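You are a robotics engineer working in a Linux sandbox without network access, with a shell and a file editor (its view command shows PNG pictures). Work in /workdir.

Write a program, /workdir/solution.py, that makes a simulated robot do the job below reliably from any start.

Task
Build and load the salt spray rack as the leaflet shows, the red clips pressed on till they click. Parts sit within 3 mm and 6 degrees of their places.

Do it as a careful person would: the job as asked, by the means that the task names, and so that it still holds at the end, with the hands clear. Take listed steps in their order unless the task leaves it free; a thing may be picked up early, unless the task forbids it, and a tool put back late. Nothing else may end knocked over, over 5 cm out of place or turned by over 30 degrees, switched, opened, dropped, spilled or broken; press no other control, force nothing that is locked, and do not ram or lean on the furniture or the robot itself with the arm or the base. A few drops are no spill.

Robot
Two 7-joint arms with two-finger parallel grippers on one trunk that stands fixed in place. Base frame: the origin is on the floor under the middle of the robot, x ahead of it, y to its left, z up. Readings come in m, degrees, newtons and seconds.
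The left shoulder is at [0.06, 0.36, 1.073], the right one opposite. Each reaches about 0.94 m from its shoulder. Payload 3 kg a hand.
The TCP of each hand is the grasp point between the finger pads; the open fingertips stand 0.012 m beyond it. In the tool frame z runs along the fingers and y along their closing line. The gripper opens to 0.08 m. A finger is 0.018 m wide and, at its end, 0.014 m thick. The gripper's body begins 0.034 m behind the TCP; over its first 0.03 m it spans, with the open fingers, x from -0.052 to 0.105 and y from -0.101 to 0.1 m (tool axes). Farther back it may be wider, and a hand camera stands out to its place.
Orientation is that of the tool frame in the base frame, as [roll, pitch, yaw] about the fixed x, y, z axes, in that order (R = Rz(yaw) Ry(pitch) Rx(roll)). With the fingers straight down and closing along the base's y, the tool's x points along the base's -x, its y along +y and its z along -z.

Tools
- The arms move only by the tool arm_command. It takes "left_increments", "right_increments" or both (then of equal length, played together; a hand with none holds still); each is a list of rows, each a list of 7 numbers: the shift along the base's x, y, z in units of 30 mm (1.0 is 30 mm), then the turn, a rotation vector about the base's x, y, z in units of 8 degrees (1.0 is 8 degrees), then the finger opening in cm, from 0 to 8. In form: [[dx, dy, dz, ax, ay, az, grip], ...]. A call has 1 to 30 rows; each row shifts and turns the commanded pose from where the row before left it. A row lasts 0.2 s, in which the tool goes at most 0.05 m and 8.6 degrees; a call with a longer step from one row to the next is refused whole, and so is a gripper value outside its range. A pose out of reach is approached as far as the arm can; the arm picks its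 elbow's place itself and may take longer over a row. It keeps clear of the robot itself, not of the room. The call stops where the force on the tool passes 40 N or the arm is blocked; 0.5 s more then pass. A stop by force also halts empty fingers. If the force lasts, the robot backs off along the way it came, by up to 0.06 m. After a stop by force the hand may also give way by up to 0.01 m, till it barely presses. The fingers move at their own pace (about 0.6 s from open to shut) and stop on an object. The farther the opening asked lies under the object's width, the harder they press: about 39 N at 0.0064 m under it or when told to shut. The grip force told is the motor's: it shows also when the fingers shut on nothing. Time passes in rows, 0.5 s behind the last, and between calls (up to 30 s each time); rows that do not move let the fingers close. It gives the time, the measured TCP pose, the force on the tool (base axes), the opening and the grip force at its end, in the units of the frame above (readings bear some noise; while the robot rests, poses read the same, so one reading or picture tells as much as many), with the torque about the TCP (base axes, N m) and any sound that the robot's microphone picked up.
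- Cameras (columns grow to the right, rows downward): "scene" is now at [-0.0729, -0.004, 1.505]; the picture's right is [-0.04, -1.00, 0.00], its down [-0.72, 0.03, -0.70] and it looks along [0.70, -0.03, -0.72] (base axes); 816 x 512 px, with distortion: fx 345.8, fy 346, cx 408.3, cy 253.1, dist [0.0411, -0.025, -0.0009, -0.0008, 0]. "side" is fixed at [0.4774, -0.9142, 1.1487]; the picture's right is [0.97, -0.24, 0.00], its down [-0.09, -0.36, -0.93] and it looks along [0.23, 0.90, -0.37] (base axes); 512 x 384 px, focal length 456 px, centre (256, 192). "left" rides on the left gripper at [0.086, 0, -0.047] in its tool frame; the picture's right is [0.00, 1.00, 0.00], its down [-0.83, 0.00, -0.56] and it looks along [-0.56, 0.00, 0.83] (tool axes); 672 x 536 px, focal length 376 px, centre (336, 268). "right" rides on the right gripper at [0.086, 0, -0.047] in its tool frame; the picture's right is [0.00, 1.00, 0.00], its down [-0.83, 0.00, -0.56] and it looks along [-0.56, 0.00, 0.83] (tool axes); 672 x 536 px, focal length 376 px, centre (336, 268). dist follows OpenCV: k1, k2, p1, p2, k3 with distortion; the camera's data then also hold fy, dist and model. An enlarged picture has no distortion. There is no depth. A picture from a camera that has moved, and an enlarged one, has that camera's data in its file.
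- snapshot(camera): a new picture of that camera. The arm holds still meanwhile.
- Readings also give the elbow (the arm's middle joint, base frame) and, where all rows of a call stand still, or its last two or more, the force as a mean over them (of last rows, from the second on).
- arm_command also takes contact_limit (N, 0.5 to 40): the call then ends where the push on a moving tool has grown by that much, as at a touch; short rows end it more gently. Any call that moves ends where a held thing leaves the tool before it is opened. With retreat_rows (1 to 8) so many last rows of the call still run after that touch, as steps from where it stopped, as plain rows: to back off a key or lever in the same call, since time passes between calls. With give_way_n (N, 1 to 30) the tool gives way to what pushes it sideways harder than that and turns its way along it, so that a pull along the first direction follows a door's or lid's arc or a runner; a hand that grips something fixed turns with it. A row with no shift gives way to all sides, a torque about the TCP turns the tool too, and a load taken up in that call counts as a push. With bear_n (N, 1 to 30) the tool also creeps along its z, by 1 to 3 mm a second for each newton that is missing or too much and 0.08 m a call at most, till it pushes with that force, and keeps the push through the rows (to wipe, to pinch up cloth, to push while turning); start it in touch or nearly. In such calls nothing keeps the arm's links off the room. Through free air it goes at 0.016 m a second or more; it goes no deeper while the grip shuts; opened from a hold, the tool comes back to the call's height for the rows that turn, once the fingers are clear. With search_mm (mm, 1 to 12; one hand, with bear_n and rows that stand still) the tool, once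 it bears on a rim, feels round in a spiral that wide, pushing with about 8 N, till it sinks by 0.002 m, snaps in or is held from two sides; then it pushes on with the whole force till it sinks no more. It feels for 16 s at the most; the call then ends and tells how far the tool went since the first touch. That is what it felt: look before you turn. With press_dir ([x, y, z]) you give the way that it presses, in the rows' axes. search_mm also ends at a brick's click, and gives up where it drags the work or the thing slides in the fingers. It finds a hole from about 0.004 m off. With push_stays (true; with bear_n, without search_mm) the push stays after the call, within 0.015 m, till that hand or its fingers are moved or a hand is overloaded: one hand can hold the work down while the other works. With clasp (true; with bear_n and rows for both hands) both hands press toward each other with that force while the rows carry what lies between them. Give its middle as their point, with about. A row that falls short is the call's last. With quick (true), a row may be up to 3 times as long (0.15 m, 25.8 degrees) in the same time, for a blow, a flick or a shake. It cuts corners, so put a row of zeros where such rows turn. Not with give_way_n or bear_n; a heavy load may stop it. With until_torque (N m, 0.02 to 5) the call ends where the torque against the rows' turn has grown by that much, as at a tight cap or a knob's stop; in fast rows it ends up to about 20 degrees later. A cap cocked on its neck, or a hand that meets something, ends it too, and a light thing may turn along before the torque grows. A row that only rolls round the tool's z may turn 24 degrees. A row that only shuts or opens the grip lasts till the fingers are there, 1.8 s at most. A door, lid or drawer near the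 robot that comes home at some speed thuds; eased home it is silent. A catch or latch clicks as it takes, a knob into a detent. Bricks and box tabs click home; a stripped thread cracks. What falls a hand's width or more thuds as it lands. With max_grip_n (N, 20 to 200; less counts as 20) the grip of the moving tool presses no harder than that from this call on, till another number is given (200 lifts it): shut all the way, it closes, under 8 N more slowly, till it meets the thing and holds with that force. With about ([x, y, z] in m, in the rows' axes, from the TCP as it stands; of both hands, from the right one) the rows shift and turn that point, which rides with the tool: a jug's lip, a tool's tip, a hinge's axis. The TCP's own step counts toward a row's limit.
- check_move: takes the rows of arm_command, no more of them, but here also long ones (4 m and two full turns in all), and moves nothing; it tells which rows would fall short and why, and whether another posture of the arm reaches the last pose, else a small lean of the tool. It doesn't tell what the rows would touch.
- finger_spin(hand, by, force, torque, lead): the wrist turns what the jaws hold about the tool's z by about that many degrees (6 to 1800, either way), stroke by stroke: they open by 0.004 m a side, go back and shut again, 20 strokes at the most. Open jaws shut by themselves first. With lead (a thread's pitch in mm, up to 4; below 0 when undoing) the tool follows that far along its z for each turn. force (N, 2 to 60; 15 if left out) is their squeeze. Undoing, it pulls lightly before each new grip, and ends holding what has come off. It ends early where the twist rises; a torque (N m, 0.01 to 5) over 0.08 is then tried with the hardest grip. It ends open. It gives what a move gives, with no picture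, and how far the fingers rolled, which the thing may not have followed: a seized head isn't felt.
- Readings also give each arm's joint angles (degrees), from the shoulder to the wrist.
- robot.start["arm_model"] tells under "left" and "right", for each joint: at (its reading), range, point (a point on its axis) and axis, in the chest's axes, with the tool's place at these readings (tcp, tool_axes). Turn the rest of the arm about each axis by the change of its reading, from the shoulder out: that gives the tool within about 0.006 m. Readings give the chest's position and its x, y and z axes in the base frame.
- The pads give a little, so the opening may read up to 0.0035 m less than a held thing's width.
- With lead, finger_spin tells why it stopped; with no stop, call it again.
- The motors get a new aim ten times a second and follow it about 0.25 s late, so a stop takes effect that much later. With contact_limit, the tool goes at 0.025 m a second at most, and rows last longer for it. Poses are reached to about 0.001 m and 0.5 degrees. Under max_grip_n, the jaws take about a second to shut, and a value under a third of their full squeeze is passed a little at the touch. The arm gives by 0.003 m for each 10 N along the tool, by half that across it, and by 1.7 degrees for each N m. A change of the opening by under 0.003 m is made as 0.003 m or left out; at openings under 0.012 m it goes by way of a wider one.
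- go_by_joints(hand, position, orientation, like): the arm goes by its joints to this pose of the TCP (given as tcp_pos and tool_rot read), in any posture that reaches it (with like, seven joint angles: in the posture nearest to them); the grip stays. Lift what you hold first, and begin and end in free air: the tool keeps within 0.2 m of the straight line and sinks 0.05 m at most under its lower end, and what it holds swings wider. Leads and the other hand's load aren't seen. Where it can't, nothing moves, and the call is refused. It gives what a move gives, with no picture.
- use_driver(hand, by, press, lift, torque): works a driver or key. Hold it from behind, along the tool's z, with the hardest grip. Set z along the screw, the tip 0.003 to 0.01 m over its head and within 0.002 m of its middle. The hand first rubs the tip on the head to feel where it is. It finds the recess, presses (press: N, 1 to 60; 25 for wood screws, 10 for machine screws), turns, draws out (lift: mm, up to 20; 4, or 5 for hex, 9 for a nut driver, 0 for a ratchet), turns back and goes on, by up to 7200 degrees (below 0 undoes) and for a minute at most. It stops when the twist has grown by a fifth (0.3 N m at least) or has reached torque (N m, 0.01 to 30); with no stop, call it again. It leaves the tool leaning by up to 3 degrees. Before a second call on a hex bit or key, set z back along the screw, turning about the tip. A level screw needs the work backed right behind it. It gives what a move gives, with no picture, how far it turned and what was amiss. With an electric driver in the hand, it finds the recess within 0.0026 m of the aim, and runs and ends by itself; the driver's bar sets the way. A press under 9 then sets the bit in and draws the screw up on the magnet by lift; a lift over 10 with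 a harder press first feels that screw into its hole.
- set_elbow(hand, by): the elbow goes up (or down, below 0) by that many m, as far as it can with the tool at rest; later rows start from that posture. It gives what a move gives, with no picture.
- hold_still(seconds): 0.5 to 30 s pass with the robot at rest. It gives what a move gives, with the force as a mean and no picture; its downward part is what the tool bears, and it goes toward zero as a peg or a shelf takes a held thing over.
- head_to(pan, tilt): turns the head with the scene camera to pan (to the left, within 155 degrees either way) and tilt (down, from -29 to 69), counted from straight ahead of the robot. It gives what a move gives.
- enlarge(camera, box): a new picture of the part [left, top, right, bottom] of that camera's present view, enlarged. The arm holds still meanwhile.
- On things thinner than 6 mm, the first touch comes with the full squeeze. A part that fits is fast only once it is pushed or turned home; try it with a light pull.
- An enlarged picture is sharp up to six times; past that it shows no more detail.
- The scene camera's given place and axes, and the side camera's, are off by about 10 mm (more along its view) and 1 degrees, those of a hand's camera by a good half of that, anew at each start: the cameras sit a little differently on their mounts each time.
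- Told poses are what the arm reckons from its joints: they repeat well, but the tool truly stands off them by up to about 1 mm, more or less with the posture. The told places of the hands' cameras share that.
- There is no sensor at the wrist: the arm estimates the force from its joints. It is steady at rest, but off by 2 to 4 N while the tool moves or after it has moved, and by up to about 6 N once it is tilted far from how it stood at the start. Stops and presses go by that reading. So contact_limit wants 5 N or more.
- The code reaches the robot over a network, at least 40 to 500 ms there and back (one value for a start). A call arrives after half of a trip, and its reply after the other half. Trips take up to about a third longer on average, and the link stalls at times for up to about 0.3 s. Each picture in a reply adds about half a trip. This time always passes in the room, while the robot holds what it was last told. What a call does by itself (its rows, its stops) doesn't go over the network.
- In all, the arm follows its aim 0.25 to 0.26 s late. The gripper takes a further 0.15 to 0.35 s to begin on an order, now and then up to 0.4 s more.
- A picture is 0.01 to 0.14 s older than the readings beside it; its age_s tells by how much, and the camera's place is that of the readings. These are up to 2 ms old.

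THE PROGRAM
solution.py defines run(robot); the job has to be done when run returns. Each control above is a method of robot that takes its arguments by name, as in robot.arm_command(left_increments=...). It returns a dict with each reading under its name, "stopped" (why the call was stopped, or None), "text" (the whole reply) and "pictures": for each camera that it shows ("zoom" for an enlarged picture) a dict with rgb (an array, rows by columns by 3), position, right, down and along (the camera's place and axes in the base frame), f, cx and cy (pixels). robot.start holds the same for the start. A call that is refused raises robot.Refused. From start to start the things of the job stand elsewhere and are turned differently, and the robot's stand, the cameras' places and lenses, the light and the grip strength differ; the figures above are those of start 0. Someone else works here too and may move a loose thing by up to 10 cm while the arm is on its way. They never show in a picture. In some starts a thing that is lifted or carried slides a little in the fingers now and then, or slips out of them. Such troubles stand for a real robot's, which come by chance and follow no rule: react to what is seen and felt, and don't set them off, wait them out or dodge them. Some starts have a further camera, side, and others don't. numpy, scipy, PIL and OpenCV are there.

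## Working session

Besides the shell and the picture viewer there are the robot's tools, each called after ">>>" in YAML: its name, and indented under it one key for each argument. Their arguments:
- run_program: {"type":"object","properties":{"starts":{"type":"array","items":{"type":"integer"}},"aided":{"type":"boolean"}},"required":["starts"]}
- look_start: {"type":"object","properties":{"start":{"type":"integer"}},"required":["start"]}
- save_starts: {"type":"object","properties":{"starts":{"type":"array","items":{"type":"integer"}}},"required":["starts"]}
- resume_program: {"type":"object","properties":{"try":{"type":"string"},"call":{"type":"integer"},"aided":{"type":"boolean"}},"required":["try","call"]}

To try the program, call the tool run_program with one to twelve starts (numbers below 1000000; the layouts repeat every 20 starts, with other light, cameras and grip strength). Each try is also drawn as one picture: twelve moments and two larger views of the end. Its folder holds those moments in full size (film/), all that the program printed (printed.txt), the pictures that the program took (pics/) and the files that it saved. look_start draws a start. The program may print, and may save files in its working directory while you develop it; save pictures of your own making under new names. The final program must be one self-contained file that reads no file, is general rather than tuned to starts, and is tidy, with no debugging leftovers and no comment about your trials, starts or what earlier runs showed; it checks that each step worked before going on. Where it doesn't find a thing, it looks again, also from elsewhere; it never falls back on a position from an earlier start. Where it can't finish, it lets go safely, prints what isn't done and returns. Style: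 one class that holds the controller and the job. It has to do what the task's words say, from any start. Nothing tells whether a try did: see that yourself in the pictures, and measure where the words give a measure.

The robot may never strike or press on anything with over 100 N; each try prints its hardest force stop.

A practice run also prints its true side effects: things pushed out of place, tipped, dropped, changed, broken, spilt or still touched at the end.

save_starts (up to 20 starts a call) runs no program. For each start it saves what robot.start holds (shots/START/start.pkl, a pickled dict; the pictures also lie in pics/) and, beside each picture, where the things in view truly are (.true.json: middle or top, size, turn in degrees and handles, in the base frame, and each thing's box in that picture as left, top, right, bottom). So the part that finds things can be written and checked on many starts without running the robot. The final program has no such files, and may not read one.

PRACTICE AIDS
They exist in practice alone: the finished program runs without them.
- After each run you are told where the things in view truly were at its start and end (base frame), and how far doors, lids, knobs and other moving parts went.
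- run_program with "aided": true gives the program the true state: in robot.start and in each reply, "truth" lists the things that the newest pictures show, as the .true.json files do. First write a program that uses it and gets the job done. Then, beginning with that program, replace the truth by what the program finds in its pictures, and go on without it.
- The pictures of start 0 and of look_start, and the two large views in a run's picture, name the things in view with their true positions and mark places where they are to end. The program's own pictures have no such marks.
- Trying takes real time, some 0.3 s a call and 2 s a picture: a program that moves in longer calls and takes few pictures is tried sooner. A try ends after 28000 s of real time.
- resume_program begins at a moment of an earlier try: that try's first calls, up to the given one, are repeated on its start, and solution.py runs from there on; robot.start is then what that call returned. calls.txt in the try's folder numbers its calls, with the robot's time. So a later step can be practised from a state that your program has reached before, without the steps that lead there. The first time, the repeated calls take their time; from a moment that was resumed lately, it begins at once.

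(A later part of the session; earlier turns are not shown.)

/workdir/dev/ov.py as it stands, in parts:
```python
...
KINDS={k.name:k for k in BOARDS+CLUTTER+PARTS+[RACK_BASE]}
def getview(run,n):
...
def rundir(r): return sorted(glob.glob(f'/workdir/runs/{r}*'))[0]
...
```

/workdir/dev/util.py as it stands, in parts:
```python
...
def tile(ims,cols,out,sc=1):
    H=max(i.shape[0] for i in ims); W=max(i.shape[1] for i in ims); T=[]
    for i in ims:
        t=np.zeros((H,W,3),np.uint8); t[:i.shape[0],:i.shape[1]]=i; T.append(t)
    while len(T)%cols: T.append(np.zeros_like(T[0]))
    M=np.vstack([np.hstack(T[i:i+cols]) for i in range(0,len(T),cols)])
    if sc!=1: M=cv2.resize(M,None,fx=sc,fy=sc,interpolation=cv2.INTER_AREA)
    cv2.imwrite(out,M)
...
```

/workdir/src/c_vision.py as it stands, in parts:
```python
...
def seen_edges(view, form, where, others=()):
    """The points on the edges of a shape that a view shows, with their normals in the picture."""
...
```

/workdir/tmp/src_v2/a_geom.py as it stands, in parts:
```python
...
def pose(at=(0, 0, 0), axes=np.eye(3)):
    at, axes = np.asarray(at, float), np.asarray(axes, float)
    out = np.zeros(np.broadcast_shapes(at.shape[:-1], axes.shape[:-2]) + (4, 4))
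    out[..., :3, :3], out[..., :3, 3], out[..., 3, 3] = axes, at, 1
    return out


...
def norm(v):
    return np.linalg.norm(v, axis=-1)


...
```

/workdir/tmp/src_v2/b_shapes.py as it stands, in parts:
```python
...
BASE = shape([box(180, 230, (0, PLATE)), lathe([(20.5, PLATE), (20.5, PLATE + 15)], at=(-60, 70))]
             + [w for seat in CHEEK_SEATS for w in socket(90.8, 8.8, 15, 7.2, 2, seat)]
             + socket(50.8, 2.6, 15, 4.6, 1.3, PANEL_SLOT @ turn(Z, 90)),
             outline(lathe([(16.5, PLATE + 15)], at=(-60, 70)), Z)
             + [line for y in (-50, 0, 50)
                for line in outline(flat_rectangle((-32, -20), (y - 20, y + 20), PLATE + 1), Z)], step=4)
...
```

```bash
cd /workdir/dev && sed -n '/^CHECKPOINT 37/,/^CHECKPOINT 67/p' ../runs/018_start41/log.txt | cut -c1-330 | sed 's/j \[[^]]*\]//' | tail -32; echo; sed -n '/^CHECKPOINT 37/,/SETBACK #66/p' ../runs/018_start54/log.txt | cut -c1-250 | sed 's/j \[[^]]*\]//' | sed -n '12,26p'
```

```text
  #50 look r off [ 1.2 -0.5 -0.3] [ 0.1  0.1 -0. ]
   base base share 0.83 moved [ 0.1 -0.1 -0.2] [ 0.1 -0.  -0.1]
   sits cheek share 0.90 moved [ 0.9  0.2 -0. ] [-0.2  1.3  0.1]
CHECKPOINT 50
TAKE left cheek cost 1.1 lean 20 give [0 0] lift 0.0 open 16 at [0.693 0.272 0.809]
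  #51 147s arm_c r n=23  pos [0.4193, -0.4507, 1.0739] F [-0.6, 0.8, 0.6] op 0.0161 gf 0.1  |   
  #52 149s go_by l n=0 {'hand': 'left', 'position': [0.6302, 0.3601, 1.0131], 'orientation': [180.0, 0.0, 120.00000000000001], 'like': [-0.0011081712415162634, 7.222202777576911, 3.329106272490916e-05, 118.32874644641349, 0.002364881509621591, 54.45112917458519, -59.99423378609369]} pos [0.6303, 0.3597, 1.0129] F [0.3, 0.9, 0.7]
  #53 155s arm_c l n=24  pos [0.6925, 0.2717, 0.8535] F [0.0, 0.5, 0.5] op 0.0156 gf 0.1  |   
  #54 look l off [-0.5  0.6  0.3] [ 0.1  0.1 -0. ]
   confirm cheek share 0.91 moved [-0.2  0.2 -0.1] [ 0.7 -0.3 -0. ]
  #55 158s arm_c l n=12 {'contact_limit': 7} pos [0.6934, 0.2723, 0.8088] F [0.2, 1.0, 2.0] op 0.0156 gf 0.0  |   
  #56 160s arm_c l n=1 {'max_grip_n': 200} pos [0.6934, 0.2723, 0.8086] F [0.3, 1.4, 1.6] op 0.0081 gf 43.3  |   
  #57 162s arm_c l n=10  pos [0.6931, 0.2727, 0.8587] F [0.1, 0.3, -2.4] op 0.0081 gf 42.9  |   
  #58 look l off [-0.2  0.6  0.4] [ 0.1  0.2 -0. ]
   held cheek share 0.89 moved [ 0.3  0.1 -0.2] [ 0.4 -0.4  0.3]
PUT  seat cost 0.8 lean 20 give [0 0] lift 0.0 open 16 at [ 0.817 -0.015  0.814]
  #59 167s arm_c l n=18  pos [0.8175, -0.0165, 0.8429] F [1.4, 0.8, 0.7] op 0.0081 gf 43.1  |   
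  #60 look l off [-0.3  1.   0. ] [ 0.1  0.1 -0. ]
   held cheek share 0.90 moved [-0.1  0.1 -0. ] [-0.   0.3 -0.1]
   base base share 0.83 moved [-1.9  0.1  0.9] [-0.1  0.1 -0. ]
  #61 169s arm_c l n=5  pos [0.8158, -0.0159, 0.8362] F [0.3, -0.2, 1.1] op 0.0081 gf 42.7  |   
  #62 171s arm_c l n=10 {'contact_limit': 10} pos [0.8159, -0.0158, 0.8276] F [0.0, -0.7, 0.8] op 0.0081 gf 42.9  | stopped in row 7 (left hand): the force on the tool changed by as much as was asked; the commanded pose now li  
   inserted short 12.9 miss [ -0.   -0.1 -12.9] [ 0.1 -0.1  0. ]
  #63 187s arm_c l n=2 {'bear_n': 9, 'search_mm': 4, 'press_dir': [0.0017457644124151226, 0.004591108270223208, -0.9999879369429752]} pos [0.8088, -0.0097, 0.8147] F [-2.5, -8.2, 8.8] op 0.0081 gf 43.0  |   the left tool went since the first touch: [-0.0077, 0.0063, -0.0001]
   inserted short -0.0 miss [ 7.1 -6.2  0. ] [ 1.1  0.2 -2.4]
  #64 188s arm_c l n=2  pos [0.8087, -0.0075, 0.8147] F [-0.8, -7.0, 3.9] op 0.0081 gf 43.1  |   
  #65 190s arm_c l n=1  pos [0.8088, -0.0075, 0.8147] F [0.3, -0.3, 0.9] op 0.0161 gf 0.1  |   
  #66 191s arm_c l n=5  pos [0.8093, -0.0036, 0.8561] F [0.6, 1.1, -1.4] op 0.0161 gf 0.0  |   
  #67 look l off [-0.6  0.4  0.3] [ 0.1  0.1 -0. ]
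   base base share 0.34 moved [-1.5  0.2 -0. ] [ 0.   0.  -0.1]
   sits cheek share 0.38 moved [ 0.6  0.8 -0. ] [-1.3  0.7 -1. ]
CHECKPOINT 67

   held cheek share 0.84 moved [-0.3  0.  -0.2] [ 0.   0.9 -0. ]
PUT  seat cost 1.8 lean 20 give [0 0] lift 0.0 open 16 at [ 0.817 -0.034  0.814]
  #46 157s arm_c l n=21  pos [0.8174, -0.034, 0.8584] F [-0.5, 1.1, -0.8] op 0.0 gf 24.6  | stopped in row 18 (left hand): the held thing left the tool; the commanded pose is now the measured one  
SETBACK #46 the hand was stopped on its way
  #47 159s arm_c l n=5  pos [0.8176, -0.034, 0.8886] F [-0.6, 1.9, -0.3] op 0.0 gf 24.4  |   
CHECKPOINT 47
  #48 163s arm_c l n=15  pos [0.7446, -0.0672, 0.9294] F [0.5, 0.6, -0.9] op 0.08 gf 0.2  |   
  #49 look l off [ 0.  -0.   0.2] [ 0. -0.  0.]
  #50 168s arm_c l n=18  pos [0.7501, -0.0106, 0.9316] F [-0.6, -0.5, -0.7] op 0.08 gf 0.1  |   
  #51 look l off [-0.3 -0.5  0.4] [-0.  -0.1  0. ]
  #52 175s arm_c l n=22  pos [0.8228, 0.0448, 0.9302] F [-0.3, 0.1, -2.2] op 0.08 gf 0.0  |   
  #53 look l off [-0.4 -0.5  0.1] [-0.  -0.1  0. ]
TAKE left cheek cost 1.6 lean 30 give [0 0] lift 0.0 open 16 at [0.678 0.427 0.809]
  #54 183s arm_c l n=28  pos [0.678, 0.4283, 0.8531] F [-0.9, -0.3, -1.3] op 0.0156 gf 0.1  |   
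  #55 look l off [-0.3 -0.3  0.2] [-0.  -0.1  0. ]
```

```bash
cd /workdir/dev && ls ../runs/018_start54/v*.png | sed 's/.*\/v//; s/.png//' | sort -n | sed -n '17,26p' | tr '\n' ' '; OMP_NUM_THREADS=1 python ov.py 018_start54 50 52 54 62
```

```text
41 45 49 51 53 55 59 62 69 76 Traceback (most recent call last):
  File "/workdir/dev/ov.py", line 20, in <module>
    v,d,things,fits=getview(run,int(n))
                    ~~~~~~~^^^^^^^^^^^^
  File "/workdir/dev/ov.py", line 5, in getview
    d=pickle.load(open(f'{run}/v{n}.pkl','rb')); rgb=cv2.imread(f'{run}/v{n}.png')[...,::-1].copy()
                  ~~~~^^^^^^^^^^^^^^^^^^^^^^^^
FileNotFoundError: [Errno 2] No such file or directory: '/workdir/runs/018_start54/v50.pkl'
```

```bash
cd /workdir/dev && OMP_NUM_THREADS=1 python ov.py 018_start54 49 51 53 62
```

```text
(no output)
```

View /workdir/tmp/a.png

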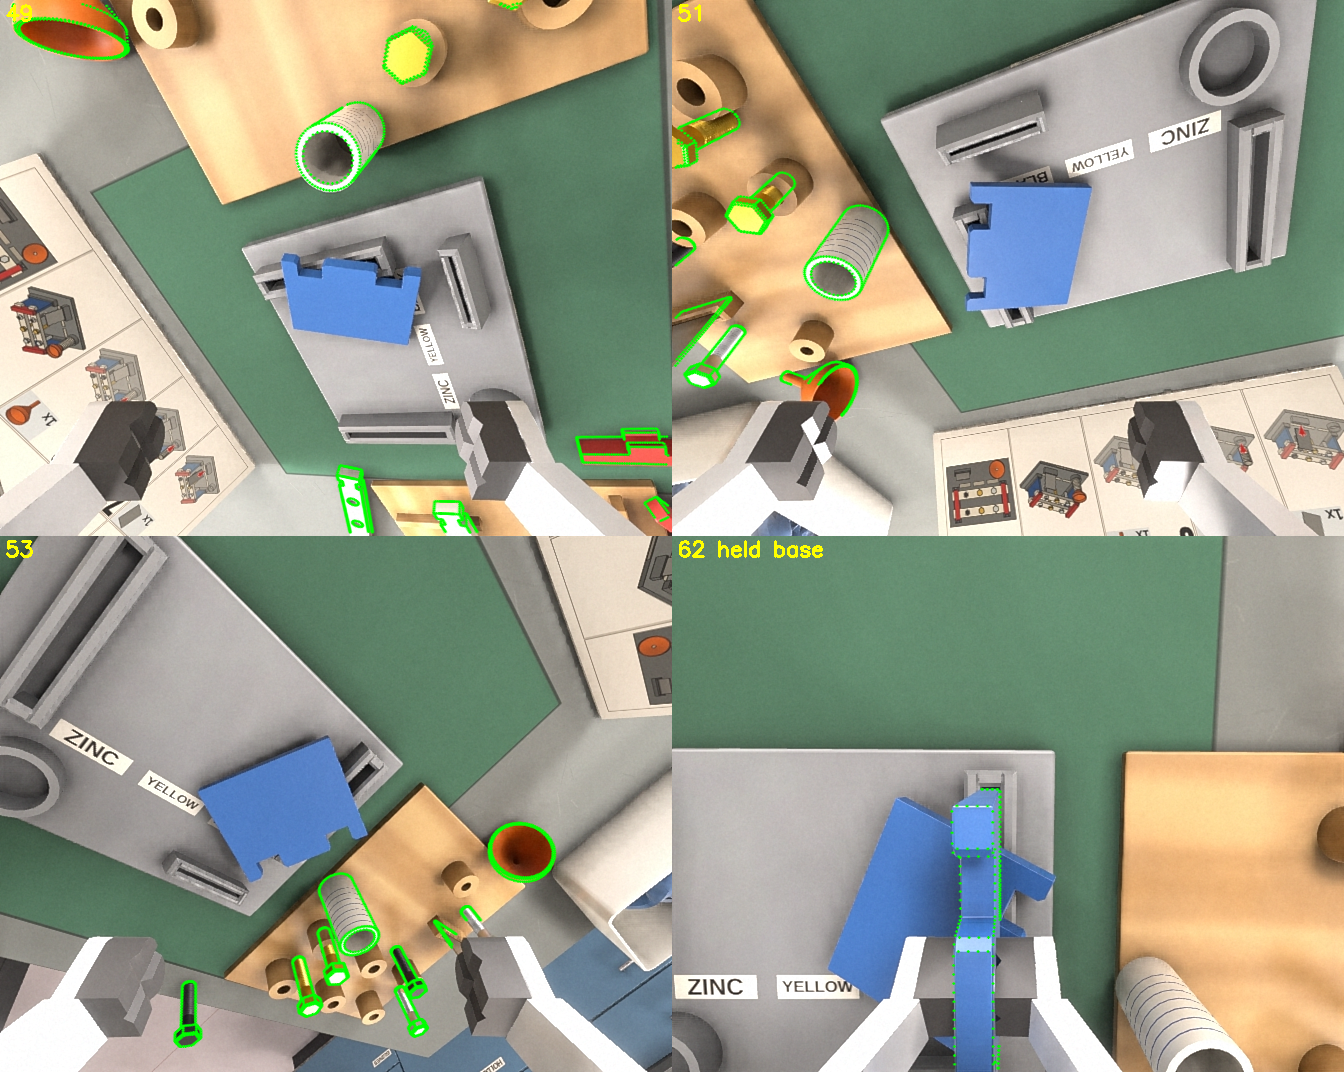

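```bash
cd /workdir/dev && cat > ov3.py <<'E'
"""ov3.py RUN:n ... : all fits (with the base) of some logged views, larger"""
from ov import *
ims=[]
for a in sys.argv[1:]:
    r,n=a.split(':'); v,d,things,fits=getview(rundir(r),int(n))
    T=[Record(shape=KINDS[k].shape,pose=p) for w,k,p in fits]+[t for t in things if t.seat is not None and not any(k==t.kind.name and norm(p[:3,3]-t.pose[:3,3])<0.005 for w,k,p in fits)]
    im=cv2.resize(v.raw[...,::-1],None,fx=1.3,fy=1.3,interpolation=cv2.INTER_CUBIC)
    for t in T:
        s=seen_edges(v,t.shape,t.pose,[o for o in T if o is not t])
        for p in s.pixels: cv2.circle(im,tuple(np.round(((p+0.5)*1.3-0.5)*16).astype(int)),14,(0,0,255) if t.shape is BASE else (0,255,0),-1,cv2.LINE_AA,4)
    cv2.putText(im,a,(5,20),0,0.7,(0,255,255),2); ims.append(im)
tile(ims,2,'/workdir/tmp/a.png',1)
E
grep -n "look\|held\|base\|host\|inserted\|arm_c" ../runs/018_start56/log.txt | sed -n '/#126 /,/#133 /p' | cut -c1-230 | sed 's/j \[[^]]*\]//'; OMP_NUM_THREADS=1 python ov3.py 018_start41:60 018_start56:128
```

```text
177:  #126 look r off [-0.1  0.9  0.1] [0.1 0.  0. ]
178:   held bar share 0.91 moved [0.  0.2 0.4] [ 0.1 -0.1  0.2]
180:  #127 327s arm_c r n=15  pos [0.8441, -0.0777, 0.8564] F [1.6, -0.8, -2.0] op 0.0252 gf 33.9  |   
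181:  #128 look r off [-0.1  0.9  0.1] [0.1 0.1 0. ]
182:   held bar share 0.91 moved [-0. -0. -0.] [-0.   0.2 -0. ]
183:   base base share 0.72 moved [-0.2 -0.3  0.3] [ 0.1  0.  -0.4]
184:   host cheek share 0.89 moved [-1.   0.4  0.1] [-0.1 -0.1  0.1]
185:   host cheek share 0.47 moved [-0. -0.  0.] [ 0.  0. -0.]
186:  #129 329s arm_c r n=6  pos [0.8437, -0.0776, 0.8485] F [1.5, -1.2, -1.2] op 0.0252 gf 33.9  |   
187:  #130 331s arm_c r n=8 {'contact_limit': 10} pos [0.8446, -0.0771, 0.8449] F [1.6, -0.3, 0.2] op 0.0252 gf 34.3  | stopped in row 6 (right hand): the force on the tool changed by as much as was a
188:   inserted short 12.6 miss [ -1.2  -0.3 -12.6] [0.3 0.  0.4]
189:  #131 347s arm_c r n=2 {'bear_n': 9, 'search_mm': 4, 'press_dir': [0.002276881281149377, 0.000597407743876424, -0.9999972294539715]} pos [0.8445, -0.0722, 0.8392] F [-1.7, -0.6, 1.7] op 0.0252 gf 34.3 j [5, 73, 27, 44, -7, 55
190:   inserted short 6.9 miss [-1.1 -5.2 -6.9] [-1.5  0.7  1. ]
191:  #132 349s arm_c r n=7  pos [0.8436, -0.0769, 0.8667] F [-0.4, 0.2, -1.4] op 0.0252 gf 33.5  |   
193:  #133 350s arm_c r n=5  pos [0.8433, -0.0771, 0.8972] F [-1.2, 0.2, -1.6] op 0.0252 gf 34.1  |   
```

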